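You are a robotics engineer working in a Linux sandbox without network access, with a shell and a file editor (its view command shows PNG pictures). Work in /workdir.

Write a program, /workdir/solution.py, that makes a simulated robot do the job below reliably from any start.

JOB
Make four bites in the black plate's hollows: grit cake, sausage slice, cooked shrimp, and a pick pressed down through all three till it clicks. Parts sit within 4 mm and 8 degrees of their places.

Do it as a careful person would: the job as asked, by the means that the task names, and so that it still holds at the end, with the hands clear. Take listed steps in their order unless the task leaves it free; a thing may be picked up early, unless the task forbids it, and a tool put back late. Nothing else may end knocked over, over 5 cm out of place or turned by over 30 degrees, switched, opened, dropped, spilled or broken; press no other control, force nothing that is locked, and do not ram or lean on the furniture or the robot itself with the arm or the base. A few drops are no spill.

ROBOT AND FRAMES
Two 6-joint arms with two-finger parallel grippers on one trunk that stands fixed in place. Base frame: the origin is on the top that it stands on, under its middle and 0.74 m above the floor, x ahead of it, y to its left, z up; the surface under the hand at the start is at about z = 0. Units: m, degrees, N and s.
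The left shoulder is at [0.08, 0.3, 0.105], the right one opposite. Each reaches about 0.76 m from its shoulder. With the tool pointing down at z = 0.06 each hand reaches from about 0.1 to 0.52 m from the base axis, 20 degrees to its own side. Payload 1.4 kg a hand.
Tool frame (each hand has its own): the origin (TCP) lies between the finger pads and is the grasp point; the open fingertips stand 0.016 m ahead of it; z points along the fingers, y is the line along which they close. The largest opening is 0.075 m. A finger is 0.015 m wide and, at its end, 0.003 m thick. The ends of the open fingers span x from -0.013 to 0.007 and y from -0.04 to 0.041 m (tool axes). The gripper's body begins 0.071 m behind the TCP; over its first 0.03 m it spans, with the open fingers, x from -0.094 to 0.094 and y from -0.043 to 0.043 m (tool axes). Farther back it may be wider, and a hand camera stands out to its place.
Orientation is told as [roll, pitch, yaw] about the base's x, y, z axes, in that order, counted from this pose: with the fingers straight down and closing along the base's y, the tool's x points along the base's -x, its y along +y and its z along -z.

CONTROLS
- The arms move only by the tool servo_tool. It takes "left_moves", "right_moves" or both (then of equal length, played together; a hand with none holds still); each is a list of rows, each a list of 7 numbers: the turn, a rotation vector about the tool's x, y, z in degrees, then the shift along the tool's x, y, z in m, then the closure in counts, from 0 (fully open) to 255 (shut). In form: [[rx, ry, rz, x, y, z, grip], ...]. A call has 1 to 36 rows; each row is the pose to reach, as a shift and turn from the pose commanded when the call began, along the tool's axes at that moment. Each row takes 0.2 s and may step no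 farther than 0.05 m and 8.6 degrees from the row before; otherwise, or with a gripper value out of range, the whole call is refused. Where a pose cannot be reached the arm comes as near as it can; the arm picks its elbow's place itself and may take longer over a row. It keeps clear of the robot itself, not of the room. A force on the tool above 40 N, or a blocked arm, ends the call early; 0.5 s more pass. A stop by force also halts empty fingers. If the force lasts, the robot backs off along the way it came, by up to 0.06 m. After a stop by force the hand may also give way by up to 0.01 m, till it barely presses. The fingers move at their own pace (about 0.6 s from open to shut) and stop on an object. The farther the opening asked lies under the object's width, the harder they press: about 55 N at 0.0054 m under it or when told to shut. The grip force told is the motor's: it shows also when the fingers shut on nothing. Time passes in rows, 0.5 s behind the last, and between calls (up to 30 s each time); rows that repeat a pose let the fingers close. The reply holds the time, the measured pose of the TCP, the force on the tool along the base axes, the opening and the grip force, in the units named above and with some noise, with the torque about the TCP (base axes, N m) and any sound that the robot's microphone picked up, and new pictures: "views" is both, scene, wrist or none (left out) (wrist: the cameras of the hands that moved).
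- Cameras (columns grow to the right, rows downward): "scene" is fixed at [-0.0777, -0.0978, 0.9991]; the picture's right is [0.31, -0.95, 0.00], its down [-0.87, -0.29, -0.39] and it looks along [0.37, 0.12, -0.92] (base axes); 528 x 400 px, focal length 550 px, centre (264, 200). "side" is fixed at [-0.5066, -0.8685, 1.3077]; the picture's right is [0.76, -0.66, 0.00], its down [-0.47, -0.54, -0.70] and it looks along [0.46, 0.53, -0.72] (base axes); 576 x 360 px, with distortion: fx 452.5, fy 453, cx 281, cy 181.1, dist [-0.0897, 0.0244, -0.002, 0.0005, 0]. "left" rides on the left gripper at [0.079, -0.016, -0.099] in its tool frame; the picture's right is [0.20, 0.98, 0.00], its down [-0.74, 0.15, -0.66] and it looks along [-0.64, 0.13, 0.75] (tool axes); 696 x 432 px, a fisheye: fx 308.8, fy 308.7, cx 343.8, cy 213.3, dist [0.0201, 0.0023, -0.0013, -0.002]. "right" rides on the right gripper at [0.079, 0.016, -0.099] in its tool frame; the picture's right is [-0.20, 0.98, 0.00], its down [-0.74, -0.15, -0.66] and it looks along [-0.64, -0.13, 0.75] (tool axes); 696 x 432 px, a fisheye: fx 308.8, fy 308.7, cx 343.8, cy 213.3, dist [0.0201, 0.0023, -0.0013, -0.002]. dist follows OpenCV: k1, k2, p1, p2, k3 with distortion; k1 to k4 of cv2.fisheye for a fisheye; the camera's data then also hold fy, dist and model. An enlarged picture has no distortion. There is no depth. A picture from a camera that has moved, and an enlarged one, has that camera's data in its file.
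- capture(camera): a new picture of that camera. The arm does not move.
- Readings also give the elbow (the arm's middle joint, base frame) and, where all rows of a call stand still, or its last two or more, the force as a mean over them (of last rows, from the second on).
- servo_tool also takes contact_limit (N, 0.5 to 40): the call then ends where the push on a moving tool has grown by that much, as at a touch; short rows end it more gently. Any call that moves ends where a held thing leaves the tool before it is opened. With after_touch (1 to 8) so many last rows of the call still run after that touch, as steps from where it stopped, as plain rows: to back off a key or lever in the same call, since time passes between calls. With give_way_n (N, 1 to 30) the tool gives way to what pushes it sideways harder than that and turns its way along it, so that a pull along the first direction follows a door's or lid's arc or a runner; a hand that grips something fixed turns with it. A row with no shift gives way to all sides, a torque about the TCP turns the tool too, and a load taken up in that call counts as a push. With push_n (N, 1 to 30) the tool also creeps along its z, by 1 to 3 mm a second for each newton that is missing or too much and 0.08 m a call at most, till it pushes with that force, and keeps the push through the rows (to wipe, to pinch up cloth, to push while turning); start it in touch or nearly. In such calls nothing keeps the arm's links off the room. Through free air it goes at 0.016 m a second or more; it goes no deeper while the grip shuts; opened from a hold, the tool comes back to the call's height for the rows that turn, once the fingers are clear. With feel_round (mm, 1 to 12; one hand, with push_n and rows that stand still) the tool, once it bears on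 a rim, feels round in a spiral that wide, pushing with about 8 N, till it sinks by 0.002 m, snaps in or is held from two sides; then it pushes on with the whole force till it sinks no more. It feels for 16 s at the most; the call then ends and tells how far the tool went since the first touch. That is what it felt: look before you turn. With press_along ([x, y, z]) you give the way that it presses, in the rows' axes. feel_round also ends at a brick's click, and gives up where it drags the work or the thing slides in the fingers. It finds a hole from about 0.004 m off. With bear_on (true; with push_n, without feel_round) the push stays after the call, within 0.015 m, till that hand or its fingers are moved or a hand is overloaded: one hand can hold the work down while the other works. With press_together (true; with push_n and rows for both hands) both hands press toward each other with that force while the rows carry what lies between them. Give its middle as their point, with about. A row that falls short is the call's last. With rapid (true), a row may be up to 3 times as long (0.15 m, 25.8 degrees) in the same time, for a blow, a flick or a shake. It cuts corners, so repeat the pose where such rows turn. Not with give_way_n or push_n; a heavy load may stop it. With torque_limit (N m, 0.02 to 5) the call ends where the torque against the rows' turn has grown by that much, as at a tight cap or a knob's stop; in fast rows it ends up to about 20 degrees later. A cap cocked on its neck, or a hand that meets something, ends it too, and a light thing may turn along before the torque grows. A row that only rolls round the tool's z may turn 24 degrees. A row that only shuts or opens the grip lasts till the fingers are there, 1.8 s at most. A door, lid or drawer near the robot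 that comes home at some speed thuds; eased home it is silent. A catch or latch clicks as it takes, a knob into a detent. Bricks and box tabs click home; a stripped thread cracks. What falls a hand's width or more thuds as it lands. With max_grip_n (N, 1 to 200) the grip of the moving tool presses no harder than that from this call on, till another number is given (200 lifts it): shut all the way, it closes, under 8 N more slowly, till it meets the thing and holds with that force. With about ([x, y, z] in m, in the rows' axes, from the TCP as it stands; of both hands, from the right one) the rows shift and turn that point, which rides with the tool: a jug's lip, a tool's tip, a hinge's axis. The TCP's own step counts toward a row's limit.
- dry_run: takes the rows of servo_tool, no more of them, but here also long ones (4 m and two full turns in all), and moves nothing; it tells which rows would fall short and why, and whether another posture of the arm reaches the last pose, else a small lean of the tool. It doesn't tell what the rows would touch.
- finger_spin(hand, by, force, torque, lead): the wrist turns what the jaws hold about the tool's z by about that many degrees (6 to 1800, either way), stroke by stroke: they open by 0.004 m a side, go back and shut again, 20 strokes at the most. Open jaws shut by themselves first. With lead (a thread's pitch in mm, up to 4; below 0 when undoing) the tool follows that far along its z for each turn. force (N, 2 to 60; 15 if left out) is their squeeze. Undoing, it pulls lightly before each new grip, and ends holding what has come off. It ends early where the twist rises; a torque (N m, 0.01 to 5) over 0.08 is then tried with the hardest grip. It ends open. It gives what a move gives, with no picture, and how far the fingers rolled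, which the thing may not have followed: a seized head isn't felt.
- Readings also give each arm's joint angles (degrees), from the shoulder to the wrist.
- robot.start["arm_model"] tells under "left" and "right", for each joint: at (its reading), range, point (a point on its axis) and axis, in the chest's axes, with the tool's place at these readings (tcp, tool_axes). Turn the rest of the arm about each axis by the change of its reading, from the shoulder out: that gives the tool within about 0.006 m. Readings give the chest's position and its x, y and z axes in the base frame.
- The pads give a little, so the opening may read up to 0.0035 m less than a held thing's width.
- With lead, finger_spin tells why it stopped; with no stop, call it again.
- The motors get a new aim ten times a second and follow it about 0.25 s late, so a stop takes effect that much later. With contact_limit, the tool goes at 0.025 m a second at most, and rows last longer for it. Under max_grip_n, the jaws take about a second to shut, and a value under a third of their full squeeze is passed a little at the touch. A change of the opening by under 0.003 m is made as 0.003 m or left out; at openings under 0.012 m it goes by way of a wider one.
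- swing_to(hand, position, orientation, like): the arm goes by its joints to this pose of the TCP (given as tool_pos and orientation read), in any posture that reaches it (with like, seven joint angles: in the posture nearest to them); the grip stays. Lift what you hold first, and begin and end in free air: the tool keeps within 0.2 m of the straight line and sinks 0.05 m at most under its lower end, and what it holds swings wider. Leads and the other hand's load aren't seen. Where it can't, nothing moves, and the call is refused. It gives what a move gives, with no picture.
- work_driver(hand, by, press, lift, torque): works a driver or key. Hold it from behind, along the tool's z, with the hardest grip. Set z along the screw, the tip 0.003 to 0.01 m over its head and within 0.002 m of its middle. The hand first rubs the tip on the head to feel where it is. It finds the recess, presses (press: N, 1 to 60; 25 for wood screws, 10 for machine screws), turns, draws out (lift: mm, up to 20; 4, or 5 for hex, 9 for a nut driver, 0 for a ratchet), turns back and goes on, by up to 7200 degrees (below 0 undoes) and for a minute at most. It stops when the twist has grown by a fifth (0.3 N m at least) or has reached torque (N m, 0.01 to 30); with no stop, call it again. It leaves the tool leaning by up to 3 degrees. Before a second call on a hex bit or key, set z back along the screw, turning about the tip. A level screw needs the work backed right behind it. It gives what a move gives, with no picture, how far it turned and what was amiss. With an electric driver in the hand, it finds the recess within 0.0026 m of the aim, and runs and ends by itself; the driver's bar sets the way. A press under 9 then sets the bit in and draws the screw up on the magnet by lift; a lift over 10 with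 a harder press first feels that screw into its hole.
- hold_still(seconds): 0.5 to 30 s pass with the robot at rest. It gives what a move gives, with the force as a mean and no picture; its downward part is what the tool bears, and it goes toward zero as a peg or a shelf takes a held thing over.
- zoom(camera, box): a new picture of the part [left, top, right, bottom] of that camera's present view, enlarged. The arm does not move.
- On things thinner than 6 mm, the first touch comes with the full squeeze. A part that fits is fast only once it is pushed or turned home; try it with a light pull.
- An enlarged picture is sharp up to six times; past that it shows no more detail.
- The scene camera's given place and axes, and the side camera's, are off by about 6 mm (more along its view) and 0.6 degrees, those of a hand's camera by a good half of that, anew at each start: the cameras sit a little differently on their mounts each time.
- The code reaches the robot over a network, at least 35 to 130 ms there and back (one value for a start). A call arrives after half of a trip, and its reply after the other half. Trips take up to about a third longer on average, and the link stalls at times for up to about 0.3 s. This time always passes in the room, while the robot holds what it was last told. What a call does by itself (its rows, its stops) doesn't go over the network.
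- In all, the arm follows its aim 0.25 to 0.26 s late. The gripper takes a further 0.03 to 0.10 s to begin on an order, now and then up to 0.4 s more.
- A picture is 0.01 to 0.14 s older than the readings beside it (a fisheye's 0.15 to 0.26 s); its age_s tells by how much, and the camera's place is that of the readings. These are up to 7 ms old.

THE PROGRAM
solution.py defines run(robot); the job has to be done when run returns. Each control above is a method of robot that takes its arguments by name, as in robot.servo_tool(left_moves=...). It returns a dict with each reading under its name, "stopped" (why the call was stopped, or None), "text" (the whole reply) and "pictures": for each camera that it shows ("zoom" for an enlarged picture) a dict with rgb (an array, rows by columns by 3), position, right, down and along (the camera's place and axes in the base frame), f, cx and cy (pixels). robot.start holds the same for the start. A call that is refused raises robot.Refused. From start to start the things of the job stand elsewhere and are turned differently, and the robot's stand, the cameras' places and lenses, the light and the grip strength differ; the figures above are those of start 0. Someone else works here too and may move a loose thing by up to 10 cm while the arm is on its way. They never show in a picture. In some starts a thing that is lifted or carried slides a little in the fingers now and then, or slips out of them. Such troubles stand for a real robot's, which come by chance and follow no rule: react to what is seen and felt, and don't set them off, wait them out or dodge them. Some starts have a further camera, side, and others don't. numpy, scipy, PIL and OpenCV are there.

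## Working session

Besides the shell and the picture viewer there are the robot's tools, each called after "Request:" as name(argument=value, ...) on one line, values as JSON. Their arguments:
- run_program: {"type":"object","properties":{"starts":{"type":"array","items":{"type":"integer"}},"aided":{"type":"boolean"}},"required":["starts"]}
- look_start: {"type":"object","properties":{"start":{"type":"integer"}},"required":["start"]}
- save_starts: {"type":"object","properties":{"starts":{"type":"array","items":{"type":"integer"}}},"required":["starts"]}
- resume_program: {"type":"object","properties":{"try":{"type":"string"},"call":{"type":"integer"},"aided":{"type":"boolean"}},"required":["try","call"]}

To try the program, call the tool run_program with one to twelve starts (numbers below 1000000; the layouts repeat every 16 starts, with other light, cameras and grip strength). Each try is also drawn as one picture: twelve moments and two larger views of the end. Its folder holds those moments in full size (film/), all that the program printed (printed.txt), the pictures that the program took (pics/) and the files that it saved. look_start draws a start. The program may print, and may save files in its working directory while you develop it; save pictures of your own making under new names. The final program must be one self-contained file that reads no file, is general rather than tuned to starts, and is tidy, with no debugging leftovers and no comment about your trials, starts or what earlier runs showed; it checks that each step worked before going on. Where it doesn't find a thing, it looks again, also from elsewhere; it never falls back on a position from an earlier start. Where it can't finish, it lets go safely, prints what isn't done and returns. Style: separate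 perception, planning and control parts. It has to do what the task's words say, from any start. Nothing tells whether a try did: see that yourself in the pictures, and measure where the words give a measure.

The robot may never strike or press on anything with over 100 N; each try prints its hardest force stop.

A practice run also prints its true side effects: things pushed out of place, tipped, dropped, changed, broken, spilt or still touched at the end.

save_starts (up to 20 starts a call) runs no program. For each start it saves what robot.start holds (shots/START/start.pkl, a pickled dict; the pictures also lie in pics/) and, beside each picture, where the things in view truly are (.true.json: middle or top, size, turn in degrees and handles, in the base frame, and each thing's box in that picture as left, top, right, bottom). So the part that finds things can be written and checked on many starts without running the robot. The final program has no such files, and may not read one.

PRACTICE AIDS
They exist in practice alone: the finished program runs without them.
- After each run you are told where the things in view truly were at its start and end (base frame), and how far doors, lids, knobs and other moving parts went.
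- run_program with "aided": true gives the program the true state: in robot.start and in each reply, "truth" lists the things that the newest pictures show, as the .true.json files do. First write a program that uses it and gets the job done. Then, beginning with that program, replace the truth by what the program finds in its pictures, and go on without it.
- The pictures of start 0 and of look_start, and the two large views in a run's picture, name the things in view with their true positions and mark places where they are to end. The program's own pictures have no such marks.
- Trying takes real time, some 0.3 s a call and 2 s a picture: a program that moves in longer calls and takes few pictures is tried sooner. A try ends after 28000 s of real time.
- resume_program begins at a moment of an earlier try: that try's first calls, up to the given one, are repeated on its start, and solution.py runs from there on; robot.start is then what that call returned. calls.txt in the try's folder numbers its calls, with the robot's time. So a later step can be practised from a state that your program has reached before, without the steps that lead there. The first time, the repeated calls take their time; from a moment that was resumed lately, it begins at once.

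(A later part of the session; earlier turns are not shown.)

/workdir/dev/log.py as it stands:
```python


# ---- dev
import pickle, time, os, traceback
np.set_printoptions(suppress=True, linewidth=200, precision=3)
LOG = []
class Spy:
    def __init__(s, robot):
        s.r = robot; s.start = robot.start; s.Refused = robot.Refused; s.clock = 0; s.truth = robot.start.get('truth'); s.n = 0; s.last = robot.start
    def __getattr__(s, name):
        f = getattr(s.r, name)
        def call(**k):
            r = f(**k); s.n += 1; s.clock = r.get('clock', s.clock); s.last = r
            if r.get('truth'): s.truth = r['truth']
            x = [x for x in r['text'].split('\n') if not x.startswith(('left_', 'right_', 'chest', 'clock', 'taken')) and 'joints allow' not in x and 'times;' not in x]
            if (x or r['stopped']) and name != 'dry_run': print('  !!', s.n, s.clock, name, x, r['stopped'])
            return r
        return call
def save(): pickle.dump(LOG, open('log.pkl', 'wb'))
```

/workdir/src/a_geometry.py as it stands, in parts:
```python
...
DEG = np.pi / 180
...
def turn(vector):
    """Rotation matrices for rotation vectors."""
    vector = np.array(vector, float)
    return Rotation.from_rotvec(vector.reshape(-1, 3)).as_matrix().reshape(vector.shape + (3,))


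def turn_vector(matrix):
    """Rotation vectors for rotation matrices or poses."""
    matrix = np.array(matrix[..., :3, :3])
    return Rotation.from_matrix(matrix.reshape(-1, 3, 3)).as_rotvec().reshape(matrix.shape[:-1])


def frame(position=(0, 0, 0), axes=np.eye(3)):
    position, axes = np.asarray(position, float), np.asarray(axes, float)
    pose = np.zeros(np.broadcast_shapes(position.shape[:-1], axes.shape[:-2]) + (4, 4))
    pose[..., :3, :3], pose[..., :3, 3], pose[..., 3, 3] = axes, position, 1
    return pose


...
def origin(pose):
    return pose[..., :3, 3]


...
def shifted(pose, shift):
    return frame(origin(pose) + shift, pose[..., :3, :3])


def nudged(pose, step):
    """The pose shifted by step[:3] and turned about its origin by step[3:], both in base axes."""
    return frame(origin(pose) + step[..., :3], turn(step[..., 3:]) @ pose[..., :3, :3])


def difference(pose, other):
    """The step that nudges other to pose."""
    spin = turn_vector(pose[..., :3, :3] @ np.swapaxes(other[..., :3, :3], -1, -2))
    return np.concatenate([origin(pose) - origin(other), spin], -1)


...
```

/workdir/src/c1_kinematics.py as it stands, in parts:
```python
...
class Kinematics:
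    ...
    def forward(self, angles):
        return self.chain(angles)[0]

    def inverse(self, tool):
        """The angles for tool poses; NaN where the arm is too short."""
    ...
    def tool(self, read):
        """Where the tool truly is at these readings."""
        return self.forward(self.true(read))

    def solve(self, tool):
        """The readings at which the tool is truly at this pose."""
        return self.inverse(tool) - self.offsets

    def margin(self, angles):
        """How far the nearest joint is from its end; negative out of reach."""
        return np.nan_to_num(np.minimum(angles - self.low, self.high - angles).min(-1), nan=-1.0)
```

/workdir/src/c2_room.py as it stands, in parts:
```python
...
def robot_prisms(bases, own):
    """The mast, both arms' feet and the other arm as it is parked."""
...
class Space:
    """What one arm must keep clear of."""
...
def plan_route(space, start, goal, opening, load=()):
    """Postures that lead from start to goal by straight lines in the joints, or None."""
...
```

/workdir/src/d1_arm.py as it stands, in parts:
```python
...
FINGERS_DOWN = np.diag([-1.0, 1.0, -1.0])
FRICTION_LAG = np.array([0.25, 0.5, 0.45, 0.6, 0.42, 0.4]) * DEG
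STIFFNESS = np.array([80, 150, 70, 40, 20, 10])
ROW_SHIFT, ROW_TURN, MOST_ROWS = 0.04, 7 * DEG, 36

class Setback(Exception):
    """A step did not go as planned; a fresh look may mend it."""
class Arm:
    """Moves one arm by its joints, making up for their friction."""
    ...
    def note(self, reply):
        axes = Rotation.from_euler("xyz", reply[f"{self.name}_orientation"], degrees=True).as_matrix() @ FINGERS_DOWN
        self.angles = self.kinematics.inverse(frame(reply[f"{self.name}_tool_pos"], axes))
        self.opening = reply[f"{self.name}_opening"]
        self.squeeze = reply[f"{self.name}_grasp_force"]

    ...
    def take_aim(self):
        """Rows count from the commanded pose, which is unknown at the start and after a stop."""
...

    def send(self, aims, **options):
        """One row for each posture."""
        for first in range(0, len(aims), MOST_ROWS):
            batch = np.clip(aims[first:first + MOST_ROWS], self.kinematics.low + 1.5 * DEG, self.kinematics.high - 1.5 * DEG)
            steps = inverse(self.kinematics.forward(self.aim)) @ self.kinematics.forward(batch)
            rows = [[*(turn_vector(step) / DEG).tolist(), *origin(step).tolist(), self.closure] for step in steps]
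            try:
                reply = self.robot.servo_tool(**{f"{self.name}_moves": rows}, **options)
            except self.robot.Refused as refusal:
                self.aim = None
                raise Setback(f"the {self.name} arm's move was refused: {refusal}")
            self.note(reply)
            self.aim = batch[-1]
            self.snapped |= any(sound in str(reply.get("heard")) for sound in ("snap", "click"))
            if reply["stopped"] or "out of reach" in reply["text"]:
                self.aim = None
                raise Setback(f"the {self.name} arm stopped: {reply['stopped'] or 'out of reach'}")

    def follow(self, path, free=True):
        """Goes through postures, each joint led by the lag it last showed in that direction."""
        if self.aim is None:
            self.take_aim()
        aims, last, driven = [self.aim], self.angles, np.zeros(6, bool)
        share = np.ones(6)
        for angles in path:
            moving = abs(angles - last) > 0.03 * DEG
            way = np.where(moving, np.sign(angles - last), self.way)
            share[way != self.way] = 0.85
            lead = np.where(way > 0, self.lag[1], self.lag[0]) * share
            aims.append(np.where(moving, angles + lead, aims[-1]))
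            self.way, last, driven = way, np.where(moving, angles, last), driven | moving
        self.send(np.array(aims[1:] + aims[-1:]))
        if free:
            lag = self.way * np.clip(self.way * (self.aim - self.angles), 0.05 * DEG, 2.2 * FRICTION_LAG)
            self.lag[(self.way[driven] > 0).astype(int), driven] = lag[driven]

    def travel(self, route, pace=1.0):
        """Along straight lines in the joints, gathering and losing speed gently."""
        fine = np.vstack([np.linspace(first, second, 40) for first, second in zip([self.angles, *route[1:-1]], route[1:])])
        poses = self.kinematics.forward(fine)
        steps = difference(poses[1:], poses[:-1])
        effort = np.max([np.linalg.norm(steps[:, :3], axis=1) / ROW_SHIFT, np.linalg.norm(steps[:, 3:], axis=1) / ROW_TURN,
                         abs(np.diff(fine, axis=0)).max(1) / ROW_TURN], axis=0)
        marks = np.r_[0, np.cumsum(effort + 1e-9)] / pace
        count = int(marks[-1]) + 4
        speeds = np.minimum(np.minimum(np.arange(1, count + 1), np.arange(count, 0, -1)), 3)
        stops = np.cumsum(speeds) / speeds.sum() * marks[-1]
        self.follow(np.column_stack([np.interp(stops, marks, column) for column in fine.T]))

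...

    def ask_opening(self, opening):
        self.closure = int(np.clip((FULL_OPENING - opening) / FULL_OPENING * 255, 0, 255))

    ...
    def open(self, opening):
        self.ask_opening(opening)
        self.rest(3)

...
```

Request:
run_program(starts=[16])

```text
start 16: the program ran to its end; ended at 118 s after 120 calls; force stops 0; side effects: none; picture: runs/014_start16/film.png
truly, at the start (base frame, m): long stoneware plate middle [0.274, 0.011, 0.006], turned -92.0 degrees; grit cake middle [0.212, 0.391, 0.01], turned 170.0 degrees; sausage slice middle [0.097, 0.176, 0.005], turned -150.0 degrees; cooked shrimp middle [0.407, 0.193, 0.011], turned -83.0 degrees; grit cake middle [0.114, 0.072, 0.01], turned 99.0 degrees; sausage slice middle [0.378, 0.432, 0.005], turned -38.0 degrees; cooked shrimp middle [0.404, 0.115, 0.011], turned 7.0 degrees; grit cake middle [0.249, 0.272, 0.01], turned -54.0 degrees; sausage slice middle [0.161, -0.103, 0.005], turned -109.0 degrees; cooked shrimp middle [0.399, 0.039, 0.011], turned 122.0 degrees; grit cake middle [-0.003, 0.154, 0.01], turned -169.0 degrees; sausage slice middle [0.157, -0.295, 0.005], turned -13.0 degrees; cooked shrimp middle [0.393, -0.04, 0.011], turned -163.0 degrees; bamboo pick middle [0.245, -0.213, 0.044], turned -123.0 degrees; bamboo pick middle [0.283, -0.238, 0.044], turned -123.0 degrees; bamboo pick middle [0.322, -0.263, 0.044], turned -123.0 degrees
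truly, at the end (base frame, m): long stoneware plate middle [0.274, 0.011, 0.006], turned -92.0 degrees; grit cake middle [0.212, 0.391, 0.01], turned 170.0 degrees; sausage slice middle [0.097, 0.176, 0.005], turned -150.0 degrees; cooked shrimp middle [0.407, 0.193, 0.011], turned -83.0 degrees; grit cake middle [0.114, 0.072, 0.01], turned 99.0 degrees; sausage slice middle [0.378, 0.432, 0.005], turned -38.0 degrees; cooked shrimp middle [0.404, 0.115, 0.011], turned 7.0 degrees; grit cake middle [0.249, 0.272, 0.01], turned -54.0 degrees; sausage slice middle [0.161, -0.103, 0.005], turned -109.0 degrees; cooked shrimp middle [0.399, 0.039, 0.011], turned 122.0 degrees; grit cake middle [-0.003, 0.154, 0.01], turned -169.0 degrees; sausage slice middle [0.157, -0.295, 0.005], turned -13.0 degrees; cooked shrimp middle [0.393, -0.04, 0.011], turned -163.0 degrees; bamboo pick middle [0.245, -0.213, 0.044], turned -123.0 degrees; bamboo pick middle [0.283, -0.238, 0.044], turned -123.0 degrees; bamboo pick middle [0.322, -0.263, 0.044], turned -123.0 degrees
5 -0.13 -0.12
j3   0.07  0.07  0.09  0.34  0.61  0.62  0.66  0.65  0.69  0.68  1.00  1.35  1.32  1.36  1.22  1.25  1.23  1.27  1.22  1.11  1.07  0.81  0.72  0.72  0.72  0.73  0.44  0.03  0.01 -0.00 -0.09 -0.33 -0.42 -0.49 -0.83 -0.85 -0.85
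j4  -0.01 -0.01 -0.04 -0.04 -0.06 -0.02 -0.05 -0.04 -0.05 -0.00 -0.04 -0.12 -0.08 -0.11  0.02 -0.02  0.01 -0.08 -0.05  0.03  0.06  0.01  0.03  0.01  0.01 -0.00  0.03  0.02  0.04  0.05  0.07  0.14  0.18  0.03  0.09  0.09  0.08
j5   0.01  0.00  0.00  0.15  0.19  0.16  0.17  0.57  0.57  0.55  1.01  1.05  1.15  1.15  1.13  1.02  1.03  1.05  1.06  0.83  0.83  0.71  0.75  0.74  0.74  0.34  0.30  0.33  0.33 -0.08 -0.07 -0.14 -0.54 -0.58 -0.59 -0.59 -1.00
j6  -0.13 -0.15 -0.15 -0.12 -0.08 -0.13 -0.04 -0.13 -0.12 -0.11 -0.06 -0.10 -0.05 -0.06 -0.02 -0.08 -0.04 -0.07 -0.05 -0.09 -0.10 -0.12 -0.05 -0.11 -0.11 -0.06 -0.01 -0.05 -0.05 -0.04  0.01 -0.02 -0.09 -0.06 -0.04 -0.05 -0.02
cmd  0.12  0.24  0.36  0.48  0.60  0.72  0.84  0.96  1.08  1.20  1.32  1.44  1.56  1.44  1.32  1.20  1.08  0.96  0.84  0.72  0.60  0.48  0.36  0.24  0.12  0.00 -0.12 -0.24 -0.36 -0.48 -0.60 -0.72 -0.84 -0.96 -1.08 -1.20 -1.32
j1  -0.17 -0.23 -0.23 -0.18 -0.18 -0.18 -0.19 -0.23 -0.19 -0.19 -0.15 -0.18 -0.16 -0.17 -0.13 -0.30 -0.28 -0.20 -0.12 -0.12 -0.16 -0.15 -0.18 -0.28 -0.17 -0.10 -0.22 -0.20 -0.07 -0.15 -0.10 -0.15 -0.06 -0.10 -0.13 -0.10 -0.07
j2  -0.19 -0.16 -0.16 -0.06 -0.06 -0.06 -0.19 -0.21 -0.14 -0.24 -0.16 -0.17 -0.14 -0.13 -0.11 -0.16 -0.17 -0.19 -0.17 -0.17 -0.14 -0.15 -0.13 -0.08 -0.02 -0.11 -0.11 -0.08 -0.11 -0.16 -0.16 -0.16 -0.14 -0.14 -0.17 -0.09 -0.10
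j3   0.04  0.01  0.01 -0.14 -0.14 -0.14  0.03  0.05 -0.04  0.10 -0.01  0.03  0.01  0.01 -0.01  0.02  0.06  0.08  0.06  0.06  0.02  0.04 -0.08 -0.12 -0.20 -0.14 -0.16 -0.20 -0.08 -0.02 -0.02 -0.02 -0.04 -0.06 -0.02 -0.12 -0.09
j4  -0.03  0.02  0.02  0.35  0.35  0.35  0.43  0.43  0.63  0.51  0.66  0.93  1.13  1.11  1.12  1.06  1.04  1.00  1.00  1.00  1.00  1.00  1.12  1.11  1.13  0.86  0.88  0.88  0.15  0.06  0.06  0.06  0.05 -0.55 -0.57 -0.55 -0.56
j5  -0.27 -0.13 -0.13 -0.22 -0.22 -0.22 -0.16 -0.16 -0.22 -0.19 -0.11 -0.13 -0.19 -0.19 -0.18 -0.06 -0.05 -0.16 -0.16 -0.16 -0.19 -0.20 -0.12 -0.12 -0.13 -0.07 -0.08 -0.08 -0.15 -0.05 -0.05 -0.06 -0.09 -0.06 -0.09 -0.10 -0.14
j6  -0.04  0.22  0.22  0.18  0.18  0.18  0.69  0.73  0.70  0.70  0.76  1.20  1.19  1.20  1.26  1.22  1.31  1.23  1.24  1.24  0.98  0.97  0.81  0.81  0.79  0.61  0.54  0.51  0.27  0.14  0.10  0.05 -0.15 -0.33 -0.50 -0.53 -0.75
```

```bash
cd /workdir && head -16 runs/014_start16/printed.txt
```

```text
rest [ 0.04 -0.1   0.11 -0.13 -0.08 -0.05]
rest [ 0.04 -0.1   0.11 -0.13 -0.08 -0.05]
rest [ 0.04 -0.1   0.11 -0.13 -0.08 -0.05]
rest [-0.01 -0.09  0.1  -0.1   0.03  0.01]
cmd  0.12  0.24  0.36  0.48  0.60  0.72  0.84  0.96  1.08  1.20  1.32  1.44  1.56  1.44  1.32  1.20  1.08  0.96  0.84  0.72  0.60  0.48  0.36  0.24  0.12  0.00 -0.12 -0.24 -0.36 -0.48 -0.60 -0.72 -0.84 -0.96 -1.08 -1.20 -1.32
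j1   0.21  0.30  0.31  0.29  0.39  0.60  0.74  0.73  0.86  1.11  1.16  1.13  1.24  1.21  1.17  1.21  1.11  1.11  1.00  1.00  0.84  0.72  0.72  0.73  0.56  0.26  0.22  0.10 -0.10 -0.24 -0.27 -0.51 -0.58 -0.69 -0.72 -1.02 -1.05
j2   0.04  0.03  0.04  0.16  0.16  0.10  0.27  0.60  0.58  0.57  0.57  0.81  0.95  0.95  1.06  1.03  0.92  0.92  0.92  0.92  0.93  0.91  0.91  0.87  0.93  0.80  0.73  0.59  0.40  0.44  0.41  0.19  0.19  0.10  0.12 -0.23 -0.25
j3  -0.02  0.17  0.15 -0.01  0.03  0.22 -0.00  0.05  0.08  0.11  0.13  0.11  0.06  0.06 -0.06 -0.03  0.11  0.11  0.09  0.09  0.06  0.08  0.08  0.11 -0.02  0.04  0.13  0.16  0.10  0.05  0.06  0.10  0.10  0.17  0.13  0.16  0.12
j4  -0.04 -0.13 -0.13  0.14  0.10 -0.03  0.12  0.07  0.07  0.02 -0.00  0.02  0.04  0.04  0.14  0.11 -0.02 -0.02  0.00  0.00  0.05  0.05  0.05  0.03  0.09  0.07 -0.04 -0.05  0.00  0.02  0.00 -0.00 -0.00 -0.08 -0.05 -0.06  0.01
j5  -0.11 -0.14 -0.14 -0.09 -0.09 -0.09 -0.11 -0.01 -0.02 -0.10 -0.10  0.05  0.02  0.02 -0.01 -0.11 -0.09 -0.09 -0.08 -0.08  0.01  0.01  0.01 -0.09 -0.09 -0.07 -0.03 -0.10 -0.05 -0.04 -0.15 -0.09 -0.10 -0.07 -0.07 -0.08 -0.08
j6  -0.11 -0.10 -0.11 -0.08 -0.07 -0.09 -0.03 -0.10 -0.13 -0.08 -0.03  0.01  0.01  0.03 -0.02 -0.06 -0.07 -0.07 -0.05 -0.05 -0.10 -0.07 -0.07 -0.08 -0.12 -0.12 -0.08 -0.07 -0.07 -0.04 -0.11 -0.08 -0.11 -0.11 -0.07 -0.09 -0.05
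cmd  0.12  0.24  0.36  0.48  0.60  0.72  0.84  0.96  1.08  1.20  1.32  1.44  1.56  1.44  1.32  1.20  1.08  0.96  0.84  0.72  0.60  0.48  0.36  0.24  0.12  0.00 -0.12 -0.24 -0.36 -0.48 -0.60 -0.72 -0.84 -0.96 -1.08 -1.20 -1.32
j1  -0.28 -0.25 -0.25 -0.28 -0.30 -0.25 -0.24 -0.25 -0.25 -0.17 -0.20 -0.15 -0.20 -0.19 -0.23 -0.16 -0.21 -0.19 -0.20 -0.16 -0.15 -0.14 -0.12 -0.15 -0.15 -0.12 -0.17 -0.25 -0.25 -0.17 -0.21 -0.19 -0.12 -0.16 -0.20 -0.19 -0.11
j2  -0.16 -0.16 -0.16 -0.16 -0.19 -0.14 -0.15 -0.15 -0.18 -0.12 -0.17 -0.22 -0.19 -0.21 -0.10 -0.13 -0.13 -0.17 -0.16 -0.09 -0.07 -0.11 -0.13 -0.11 -0.11 -0.12 -0.07 -0.16 -0.17 -0.17 -0.11 -0.06 -0.11 -0.11 -0.15 -0.13 -0.12
j3   0.07  0.07  0.09  0.34  0.61  0.62  0.66  0.65  0.69  0.68  1.00  1.35  1.32  1.36  1.22  1.25  1.23  1.27  1.22  1.11  1.07  0.81  0.72  0.72  0.72  0.73  0.44  0.03  0.01 -0.00 -0.09 -0.33 -0.42 -0.49 -0.83 -0.85 -0.85
j4  -0.01 -0.01 -0.04 -0.04 -0.06 -0.02 -0.05 -0.04 -0.05 -0.00 -0.04 -0.12 -0.08 -0.11  0.02 -0.02  0.01 -0.08 -0.05  0.03  0.06  0.01  0.03  0.01  0.01 -0.00  0.03  0.02  0.04  0.05  0.07  0.14  0.18  0.03  0.09  0.09  0.08
```

```bash
cd /workdir && cat > tmp/run.py <<'E'
def camera_pose(p): return frame(p['position'],np.column_stack([p['right'],p['down'],p['along']]))
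def gripR(yaw,lean): return turn([0,0,yaw*DEG])@turn([0,-lean*DEG,0])@FINGERS_DOWN
def run(robot):
    robot=Spy(robot);rng=np.random.default_rng(0)
    a=Arm(robot,'left');K=a.kinematics
    for T in(frame((0.3,0.05,0.1),gripR(-30,10)),frame((0.27,-0.12,0.1),gripR(-50,20))):
      a.travel([a.angles,K.solve(T)]);q0=a.angles.copy()
      for name,pat in dict(step=[-1.5,-1.5,0,0],ramp=[-1.5,-1.5,-1,-.5,0,0],ease=[-2.2,-2.2,-1.4,-.7,-.25,0,0],fast=[-3,-3,-1.5,0,0],dith=[1.2,-1.05,.9,-.75,.6,-.45,.3,-.15,0],dith2=[1,1,-.8,-.8,.6,.6,-.4,-.4,.2,.2,0]).items():
        E=[];P=[]
        for i in range(9):
            q=q0+rng.uniform(-.6,.6,6)*DEG;a.send(q+np.outer(pat,np.array([1,1,-1,1,1,1])*DEG));E.append((a.angles-q)/DEG);P.append(difference(a.tool,K.tool(q))[:3]*1e3)
        print(name,np.mean(E,0).round(2),np.std(E,0).round(2),np.std(P,0).round(2))
E
cat src/a_geometry.py src/c1_kinematics.py src/c2_room.py src/d1_arm.py dev/log.py tmp/run.py > solution.py
```

```text
(no output)
```

Request:
run_program(starts=[16,17])

```text
start 16: the program crashed; ended at 54 s after 33 calls; force stops 0; side effects: none; picture: runs/015_start16/film.png
truly, at the start (base frame, m): long stoneware plate middle [0.274, 0.011, 0.006], turned -92.0 degrees; grit cake middle [0.212, 0.391, 0.01], turned 170.0 degrees; sausage slice middle [0.097, 0.176, 0.005], turned -150.0 degrees; cooked shrimp middle [0.407, 0.193, 0.011], turned -83.0 degrees; grit cake middle [0.114, 0.072, 0.01], turned 99.0 degrees; sausage slice middle [0.378, 0.432, 0.005], turned -38.0 degrees; cooked shrimp middle [0.404, 0.115, 0.011], turned 7.0 degrees; grit cake middle [0.249, 0.272, 0.01], turned -54.0 degrees; sausage slice middle [0.161, -0.103, 0.005], turned -109.0 degrees;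 cooked shrimp middle [0.399, 0.039, 0.011], turned 122.0 degrees; grit cake middle [-0.003, 0.154, 0.01], turned -169.0 degrees; sausage slice middle [0.157, -0.295, 0.005], turned -13.0 degrees; cooked shrimp middle [0.393, -0.04, 0.011], turned -163.0 degrees; bamboo pick middle [0.245, -0.213, 0.044], turned -123.0 degrees; bamboo pick middle [0.283, -0.238, 0.044], turned -123.0 degrees; bamboo pick middle [0.322, -0.263, 0.044], turned -123.0 degrees
truly, at the end (base frame, m): long stoneware plate middle [0.274, 0.011, 0.006], turned -92.0 degrees; grit cake middle [0.212, 0.391, 0.01], turned 170.0 degrees; sausage slice middle [0.097, 0.176, 0.005], turned -150.0 degrees; cooked shrimp middle [0.407, 0.193, 0.011], turned -83.0 degrees; grit cake middle [0.114, 0.072, 0.01], turned 99.0 degrees; sausage slice middle [0.378, 0.432, 0.005], turned -38.0 degrees; cooked shrimp middle [0.404, 0.115, 0.011], turned 7.0 degrees; grit cake middle [0.249, 0.272, 0.01], turned -54.0 degrees; sausage slice middle [0.161, -0.103, 0.005], turned -109.0 degrees; cooked shrimp middle [0.399, 0.039, 0.011], turned 122.0 degrees; grit cake middle [-0.003, 0.154, 0.01], turned -169.0 degrees; sausage slice middle [0.157, -0.295, 0.005], turned -13.0 degrees; cooked shrimp middle [0.393, -0.04, 0.011], turned -163.0 degrees; bamboo pick middle [0.245, -0.213, 0.044], turned -123.0 degrees; bamboo pick middle [0.283, -0.238, 0.044], turned -123.0 degrees; bamboo pick middle [0.322, -0.263, 0.044], turned -123.0 degrees
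step [-0.21 -0.57  0.8  -0.52 -0.41 -0.46] [0.11 0.19 0.19 0.15 0.1  0.17] [0.27 0.75 0.99]
ramp [-0.21 -0.53  0.79 -0.68 -0.48 -0.41] [0.07 0.18 0.23 0.21 0.08 0.13] [0.47 0.29 0.93]
ease [-0.2  -0.57  0.6  -0.55 -0.4  -0.4 ] [0.07 0.14 0.22 0.17 0.16 0.13] [0.67 0.52 0.38]
Traceback (most recent call last):
  File "solution.py", line 363, in send
    reply = self.robot.servo_tool(**{f"{self.name}_moves": rows}, **options)
  File "solution.py", line 455, in call
    r = f(**k); s.n += 1; s.clock = r.get('clock', s.clock); s.last = r
Refused: row 1 steps farther than a row can; nothing moved

During handling of the above exception, another exception occurred:

Traceback (most recent call last):
  File "solution.py", line 472, in run
    q=q0+rng.uniform(-.6,.6,6)*DEG;a.send(q+np.outer(pat,np.array([1,1,-1,1,1,1])*DEG));E.append((a.angles-q)/DEG);P.append(difference(a.tool,K.tool(q))[:3]*1e3)
                                   ~~~~~~^^^^^^^^^^^^^^^^^^^^^^^^^^^^^^^^^^^^^^^^^^^^^^
  File "solution.py", line 366, in send
    raise Setback(f"the {self.name} arm's move was refused: {refusal}")
<run_path>.Setback: the left arm's move was refused: row 1 steps farther than a row can; nothing moved

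start 17: the program crashed; ended at 56 s after 33 calls; force stops 0; side effects: none; picture: runs/015_start17/film.png
truly, at the start (base frame, m): long stoneware plate middle [0.271, -0.075, 0.006], turned -92.0 degrees; grit cake middle [0.065, 0.146, 0.01], turned -45.0 degrees; sausage slice middle [0.392, 0.276, 0.005], turned -129.0 degrees; cooked shrimp middle [0.406, 0.034, 0.011], turned -75.0 degrees; grit cake middle [0.284, 0.254, 0.01], turned 34.0 degrees; sausage slice middle [0.477, 0.253, 0.005], turned -11.0 degrees; cooked shrimp middle [0.415, -0.044, 0.011], turned 15.0 degrees; grit cake middle [0.405, 0.159, 0.01], turned 113.0 degrees; sausage slice middle [0.13, -0.066, 0.005], turned -106.0 degrees; cooked shrimp middle [0.421, -0.12, 0.011], turned 130.0 degrees; grit cake middle [0.137, 0.037, 0.01], turned -50.0 degrees; sausage slice middle [0.137, -0.161, 0.005], turned -157.0 degrees; cooked shrimp middle [0.428, -0.198, 0.011], turned -155.0 degrees; bamboo pick middle [0.245, -0.339, 0.044], turned -98.0 degrees; bamboo pick middle [0.291, -0.345, 0.044], turned -98.0 degrees; bamboo pick middle [0.337, -0.352, 0.044], turned -98.0 degrees
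truly, at the end (base frame, m): long stoneware plate middle [0.271, -0.075, 0.006], turned -92.0 degrees; grit cake middle [0.065, 0.146, 0.01], turned -45.0 degrees; sausage slice middle [0.392, 0.276, 0.005], turned -129.0 degrees; cooked shrimp middle [0.406, 0.034, 0.011], turned -75.0 degrees; grit cake middle [0.284, 0.254, 0.01], turned 34.0 degrees; sausage slice middle [0.477, 0.253, 0.005], turned -11.0 degrees; cooked shrimp middle [0.415, -0.044, 0.011], turned 15.0 degrees; grit cake middle [0.405, 0.159, 0.01], turned 113.0 degrees; sausage slice middle [0.13, -0.066, 0.005], turned -106.0 degrees; cooked shrimp middle [0.421, -0.12, 0.011], turned 130.0 degrees; grit cake middle [0.137, 0.037, 0.01], turned -50.0 degrees; sausage slice middle [0.137, -0.161, 0.005], turned -157.0 degrees; cooked shrimp middle [0.428, -0.198, 0.011], turned -155.0 degrees; bamboo pick middle [0.245, -0.339, 0.044], turned -98.0 degrees; bamboo pick middle [0.291, -0.345, 0.044], turned -98.0 degrees; bamboo pick middle [0.337, -0.352, 0.044], turned -98.0 degrees
step [-0.37 -0.55  0.71 -0.48 -0.45 -0.31] [0.1  0.17 0.25 0.14 0.12 0.14] [0.68 0.51 1.4 ]
ramp [-0.22 -0.5   0.64 -0.62 -0.58 -0.42] [0.09 0.19 0.23 0.22 0.13 0.1 ] [0.36 0.35 1.13]
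ease [-0.28 -0.51  0.42 -0.46 -0.61 -0.32] [0.07 0.16 0.3  0.21 0.09 0.13] [0.37 0.54 0.66]
Traceback (most recent call last):
  File "solution.py", line 363, in send
    reply = self.robot.servo_tool(**{f"{self.name}_moves": rows}, **options)
  File "solution.py", line 455, in call
    r = f(**k); s.n += 1; s.clock = r.get('clock', s.clock); s.last = r
Refused: row 1 steps farther than a row can; nothing moved

During handling of the above exception, another exception occurred:

Traceback (most recent call last):
  File "solution.py", line 472, in run
    q=q0+rng.uniform(-.6,.6,6)*DEG;a.send(q+np.outer(pat,np.array([1,1,-1,1,1,1])*DEG));E.append((a.angles-q)/DEG);P.append(difference(a.tool,K.tool(q))[:3]*1e3)
                                   ~~~~~~^^^^^^^^^^^^^^^^^^^^^^^^^^^^^^^^^^^^^^^^^^^^^^
  File "solution.py", line 366, in send
    raise Setback(f"the {self.name} arm's move was refused: {refusal}")
<run_path>.Setback: the left arm's move was refused: row 1 steps farther than a row can; nothing moved
```

```bash
cd /workdir && python - <<'E'
s=open('src/d1_arm.py').read()
a=s.index('    def send(');b=s.index('    def travel(')
s=s[:a]+'''    def send(self, aims, **options):
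        """One row for each posture, and more where the step is too long for one."""
        aims = np.clip([self.aim, *aims], self.kinematics.low + 1.5 * DEG, self.kinematics.high - 1.5 * DEG)
        counts = 1 + (self.effort(aims) / 1.15).astype(int)
        aims = np.vstack([np.linspace(first, second, count + 1)[1:] for first, second, count in zip(aims, aims[1:], counts)])
        for first in range(0, len(aims), MOST_ROWS):
            batch = aims[first:first + MOST_ROWS]
            steps = inverse(self.kinematics.forward(self.aim)) @ self.kinematics.forward(batch)
            rows = [[*(turn_vector(step) / DEG).tolist(), *origin(step).tolist(), self.closure] for step in steps]
            try:
                reply = self.robot.servo_tool(**{f"{self.name}_moves": rows}, **options)
            except self.robot.Refused as refusal:
                self.aim = None
                raise Setback(f"the {self.name} arm's move was refused: {refusal}")
            self.note(reply)
            self.aim = batch[-1]
            self.snapped |= any(sound in str(reply.get("heard")) for sound in ("snap", "click"))
            if reply["stopped"] or "out of reach" in reply["text"]:
                self.aim = None
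                raise Setback(f"the {self.name} arm stopped: {reply['stopped'] or 'out of reach'}")

    def effort(self, path):
        """How many rows each step of a path is worth."""
        poses = self.kinematics.forward(path)
        steps = difference(poses[1:], poses[:-1])
        return np.max([np.linalg.norm(steps[:, :3], axis=1) / ROW_SHIFT, np.linalg.norm(steps[:, 3:], axis=1) / ROW_TURN,
                       abs(np.diff(path, axis=0)).max(1) / ROW_TURN], axis=0)

    def follow(self, path, still=0.12 * DEG):
        """Goes through postures; each joint that moves is led by its lag in that direction."""
        if self.aim is None:
            self.take_aim()
        aims, last = [self.aim], self.angles
        for angles in path:
            moving = (abs(angles - last) > still) | (np.sign(angles - last) == self.way)
            self.way, last = np.where(moving, np.sign(angles - last), self.way), np.where(moving, angles, last)
            aims.append(np.where(moving, angles + np.where(self.way > 0, self.lag[1], self.lag[0]), aims[-1]))
        self.send(aims[1:] + aims[-1:])

'''+s[b:]
a=s.index('    def travel(');b=s.index('    def ask_opening(')
s=s[:a]+'''    def travel(self, route):
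        """Along straight lines in the joints, gathering and losing speed gently."""
        fine = np.vstack([np.linspace(first, second, 40) for first, second in zip([self.angles, *route[1:-1]], route[1:])])
        marks = np.r_[0, np.cumsum(self.effort(fine) + 1e-9)]
        count = int(marks[-1]) + 3
        speeds = np.minimum(np.minimum(np.arange(1, count + 1), np.arange(count, 0, -1)), 3)
        stops = np.cumsum(speeds) / speeds.sum() * marks[-1]
        self.follow(np.column_stack([np.interp(stops, marks, column) for column in fine.T]))

    def line(self, tool, step):
        """Postures on the straight way to a pose of the tool."""
        change = difference(tool, self.tool)
        count = 1 + int(max(np.linalg.norm(change[:3]) / step, np.linalg.norm(change[3:]) / (3 * DEG)))
        path = self.kinematics.solve(nudged(self.tool, np.outer(np.arange(1, count + 1) / count, change)))
        if self.kinematics.margin(path).min() < 0:
            raise Setback(f"the {self.name} arm cannot reach there")
        return path

    def slide(self, tool, step=0.012):
        self.follow(self.line(tool, step))

    def settle(self, tool, point=(0, 0, 0), sideways=0.0007, upright=0.0015, tries=5):
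        """Brings a point of the tool to its place from above with all joints sliding, which repeats well."""
        goal, spot = self.line(tool, 1.0)[-1], frame(point)
        motion = difference(self.kinematics.tool(goal + 1e-5 * np.eye(6)) @ spot, tool @ spot).T / 1e-5
        moves = RUN_UPS @ motion[:3].T
        run_up = RUN_UPS[np.argmin(np.linalg.norm(moves[:, :2], axis=1) + 0.3 * abs(moves[:, 2] - 0.007))]
        weights = 1 / np.array([0.0003] * 3 + [0.3 * DEG] * 3)
        gain = np.linalg.pinv(np.vstack([motion * weights[:, None], np.eye(6) / (0.15 * DEG)]))[:, :6] * weights
        sides = (run_up < 0).astype(int), np.arange(6)
        for _ in range(tries):
            lead_in = self.line(self.kinematics.tool(goal + run_up), 0.015)
            self.follow([*lead_in, *(goal + np.outer([1, 0.6, 0.3, 0.1, 0], run_up))])
            miss = difference(tool @ spot, self.tool @ spot)
            self.lag[sides] = np.clip(self.lag[sides] + 0.6 * gain @ miss, *np.sort(np.outer([0.2, 2], -np.sign(run_up) * FRICTION_LAG), axis=0))
            if np.linalg.norm(miss[:2]) < sideways and abs(miss[2]) < upright:
                break
        return miss

'''+s[b:]
s=s.replace('''ROW_SHIFT, ROW_TURN, MOST''','''RUN_UPS = np.array(list(itertools.product(*[[-1.9, -1.2, -0.7, 0.7, 1.2, 1.9]] * 5, [0.8]))) * DEG
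ROW_SHIFT, ROW_TURN, MOST''').replace('[0.25, 0.5, 0.45, 0.6, 0.42, 0.4]','[0.24, 0.53, 0.55, 0.55, 0.48, 0.38]')
open('src/d1_arm.py','w').write(s)
E
cat > tmp/run.py <<'E'
def camera_pose(p): return frame(p['position'],np.column_stack([p['right'],p['down'],p['along']]))
def gripR(yaw,lean): return turn([0,0,yaw*DEG])@turn([0,-lean*DEG,0])@FINGERS_DOWN
def run(robot):
    robot=Spy(robot);rng=np.random.default_rng(0)
    A={h:Arm(robot,h) for h in('left','right')};bases=[a.kinematics.base for a in A.values()]
    a=A['left'];K=a.kinematics;sp=Space(K,robot_prisms(bases,K.base))
    for p,yaw,lean in(((0.25,0.2,0.1),0,0),((0.27,-0.12,0.1),-50,20),((0.3,0.05,0.1),30,10)):
        T=frame(p,gripR(yaw,lean));a.travel(plan_route(sp,a.angles,K.solve(T),0.075));print('at',robot.clock,(difference(a.tool,T)*1e3)[:3].round(1))
        for k in range(4):
            d=np.r_[rng.normal(0,0.002,2),[0,-0.02,-0.005,-0.004,0.02][k]];T=shifted(T,d);out=[]
            for i in range(4):
                e=a.settle(T,tries=1);out.append('%s %.1f'%((e[:3]*1e3).round(1),np.linalg.norm(e[3:])/DEG))
                if np.linalg.norm(e[:2])<0.0007 and abs(e[2])<0.0015:break
            print('  ',' | '.join(out))
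        print((a.lag/DEG).round(2).tolist())
E
cat src/a_geometry.py src/c1_kinematics.py src/c2_room.py src/d1_arm.py dev/log.py tmp/run.py > solution.py
```

```text
(no output)
```

Request:
run_program(starts=[16])

```text
start 16: the program ran to its end; ended at 47 s after 23 calls; force stops 0; side effects: none; picture: runs/016_start16/film.png
truly, at the start (base frame, m): long stoneware plate middle [0.274, 0.011, 0.006], turned -92.0 degrees; grit cake middle [0.212, 0.391, 0.01], turned 170.0 degrees; sausage slice middle [0.097, 0.176, 0.005], turned -150.0 degrees; cooked shrimp middle [0.407, 0.193, 0.011], turned -83.0 degrees; grit cake middle [0.114, 0.072, 0.01], turned 99.0 degrees; sausage slice middle [0.378, 0.432, 0.005], turned -38.0 degrees; cooked shrimp middle [0.404, 0.115, 0.011], turned 7.0 degrees; grit cake middle [0.249, 0.272, 0.01], turned -54.0 degrees; sausage slice middle [0.161, -0.103, 0.005], turned -109.0 degrees; cooked shrimp middle [0.399, 0.039, 0.011], turned 122.0 degrees; grit cake middle [-0.003, 0.154, 0.01], turned -169.0 degrees; sausage slice middle [0.157, -0.295, 0.005], turned -13.0 degrees; cooked shrimp middle [0.393, -0.04, 0.011], turned -163.0 degrees; bamboo pick middle [0.245, -0.213, 0.044], turned -123.0 degrees; bamboo pick middle [0.283, -0.238, 0.044], turned -123.0 degrees; bamboo pick middle [0.322, -0.263, 0.044], turned -123.0 degrees
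truly, at the end (base frame, m): long stoneware plate middle [0.274, 0.011, 0.006], turned -92.0 degrees; grit cake middle [0.212, 0.391, 0.01], turned 170.0 degrees; sausage slice middle [0.097, 0.176, 0.005], turned -150.0 degrees; cooked shrimp middle [0.407, 0.193, 0.011], turned -83.0 degrees; grit cake middle [0.114, 0.072, 0.01], turned 99.0 degrees; sausage slice middle [0.378, 0.432, 0.005], turned -38.0 degrees; cooked shrimp middle [0.404, 0.115, 0.011], turned 7.0 degrees; grit cake middle [0.249, 0.272, 0.01], turned -54.0 degrees; sausage slice middle [0.161, -0.103, 0.005], turned -109.0 degrees; cooked shrimp middle [0.399, 0.039, 0.011], turned 122.0 degrees; grit cake middle [-0.003, 0.154, 0.01], turned -169.0 degrees; sausage slice middle [0.157, -0.295, 0.005], turned -13.0 degrees; cooked shrimp middle [0.393, -0.04, 0.011], turned -163.0 degrees; bamboo pick middle [0.245, -0.213, 0.044], turned -123.0 degrees; bamboo pick middle [0.283, -0.238, 0.044], turned -123.0 degrees; bamboo pick middle [0.322, -0.263, 0.044], turned -123.0 degrees
at 3.1 [ 0.5  1.3 -1.8]
   [ 0.1 -0.6  1.3] 0.2
   [ 0.4 -0.2 -0.1] 0.2
   [0.2 0.2 0.3] 0.2
   [-0.4 -0.3 -0.3] 0.2
[[-0.27, -0.53, -0.55, -0.53, -0.51, -0.37], [0.2, 0.45, 0.46, 0.55, 0.48, 0.38]]
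at 14.0 [-1.3 -0.1  3.4]
   [ 0.2 -0.6  1.6] 0.1 | [-0.4  0.3  0.2] 0.2
   [ 0.4  0.3 -0.5] 0.2
   [-0.3  0.5  1.3] 0.3
   [ 0.3 -0.5 -2.3] 0.1 | [-0.1 -0.5 -1.2] 0.4
[[-0.29, -0.53, -0.54, -0.43, -0.51, -0.43], [0.2, 0.55, 0.42, 0.42, 0.5, 0.38]]
at 29.3 [ 1.6 -0.1 -1.7]
   [ 0.8  0.2 -0.2] 0.2 | [-0.1  0.3 -0. ] 0.3
   [ 0.1 -0.8 -0.4] 0.2 | [-0.4 -0.4  0.3] 0.2
   [ 0.4 -0.  -0.6] 0.2
   [ 0.1  0.7 -0.7] 0.2 | [ 0.7 -0.9  1.1] 0.3 | [-1.1  0.7 -1.4] 0.3 | [0.2 0.1 1.4] 0.2
[[-0.29, -0.53, -0.55, -0.51, -0.46, -0.38], [0.25, 0.6, 0.4, 0.41, 0.44, 0.38]]
```

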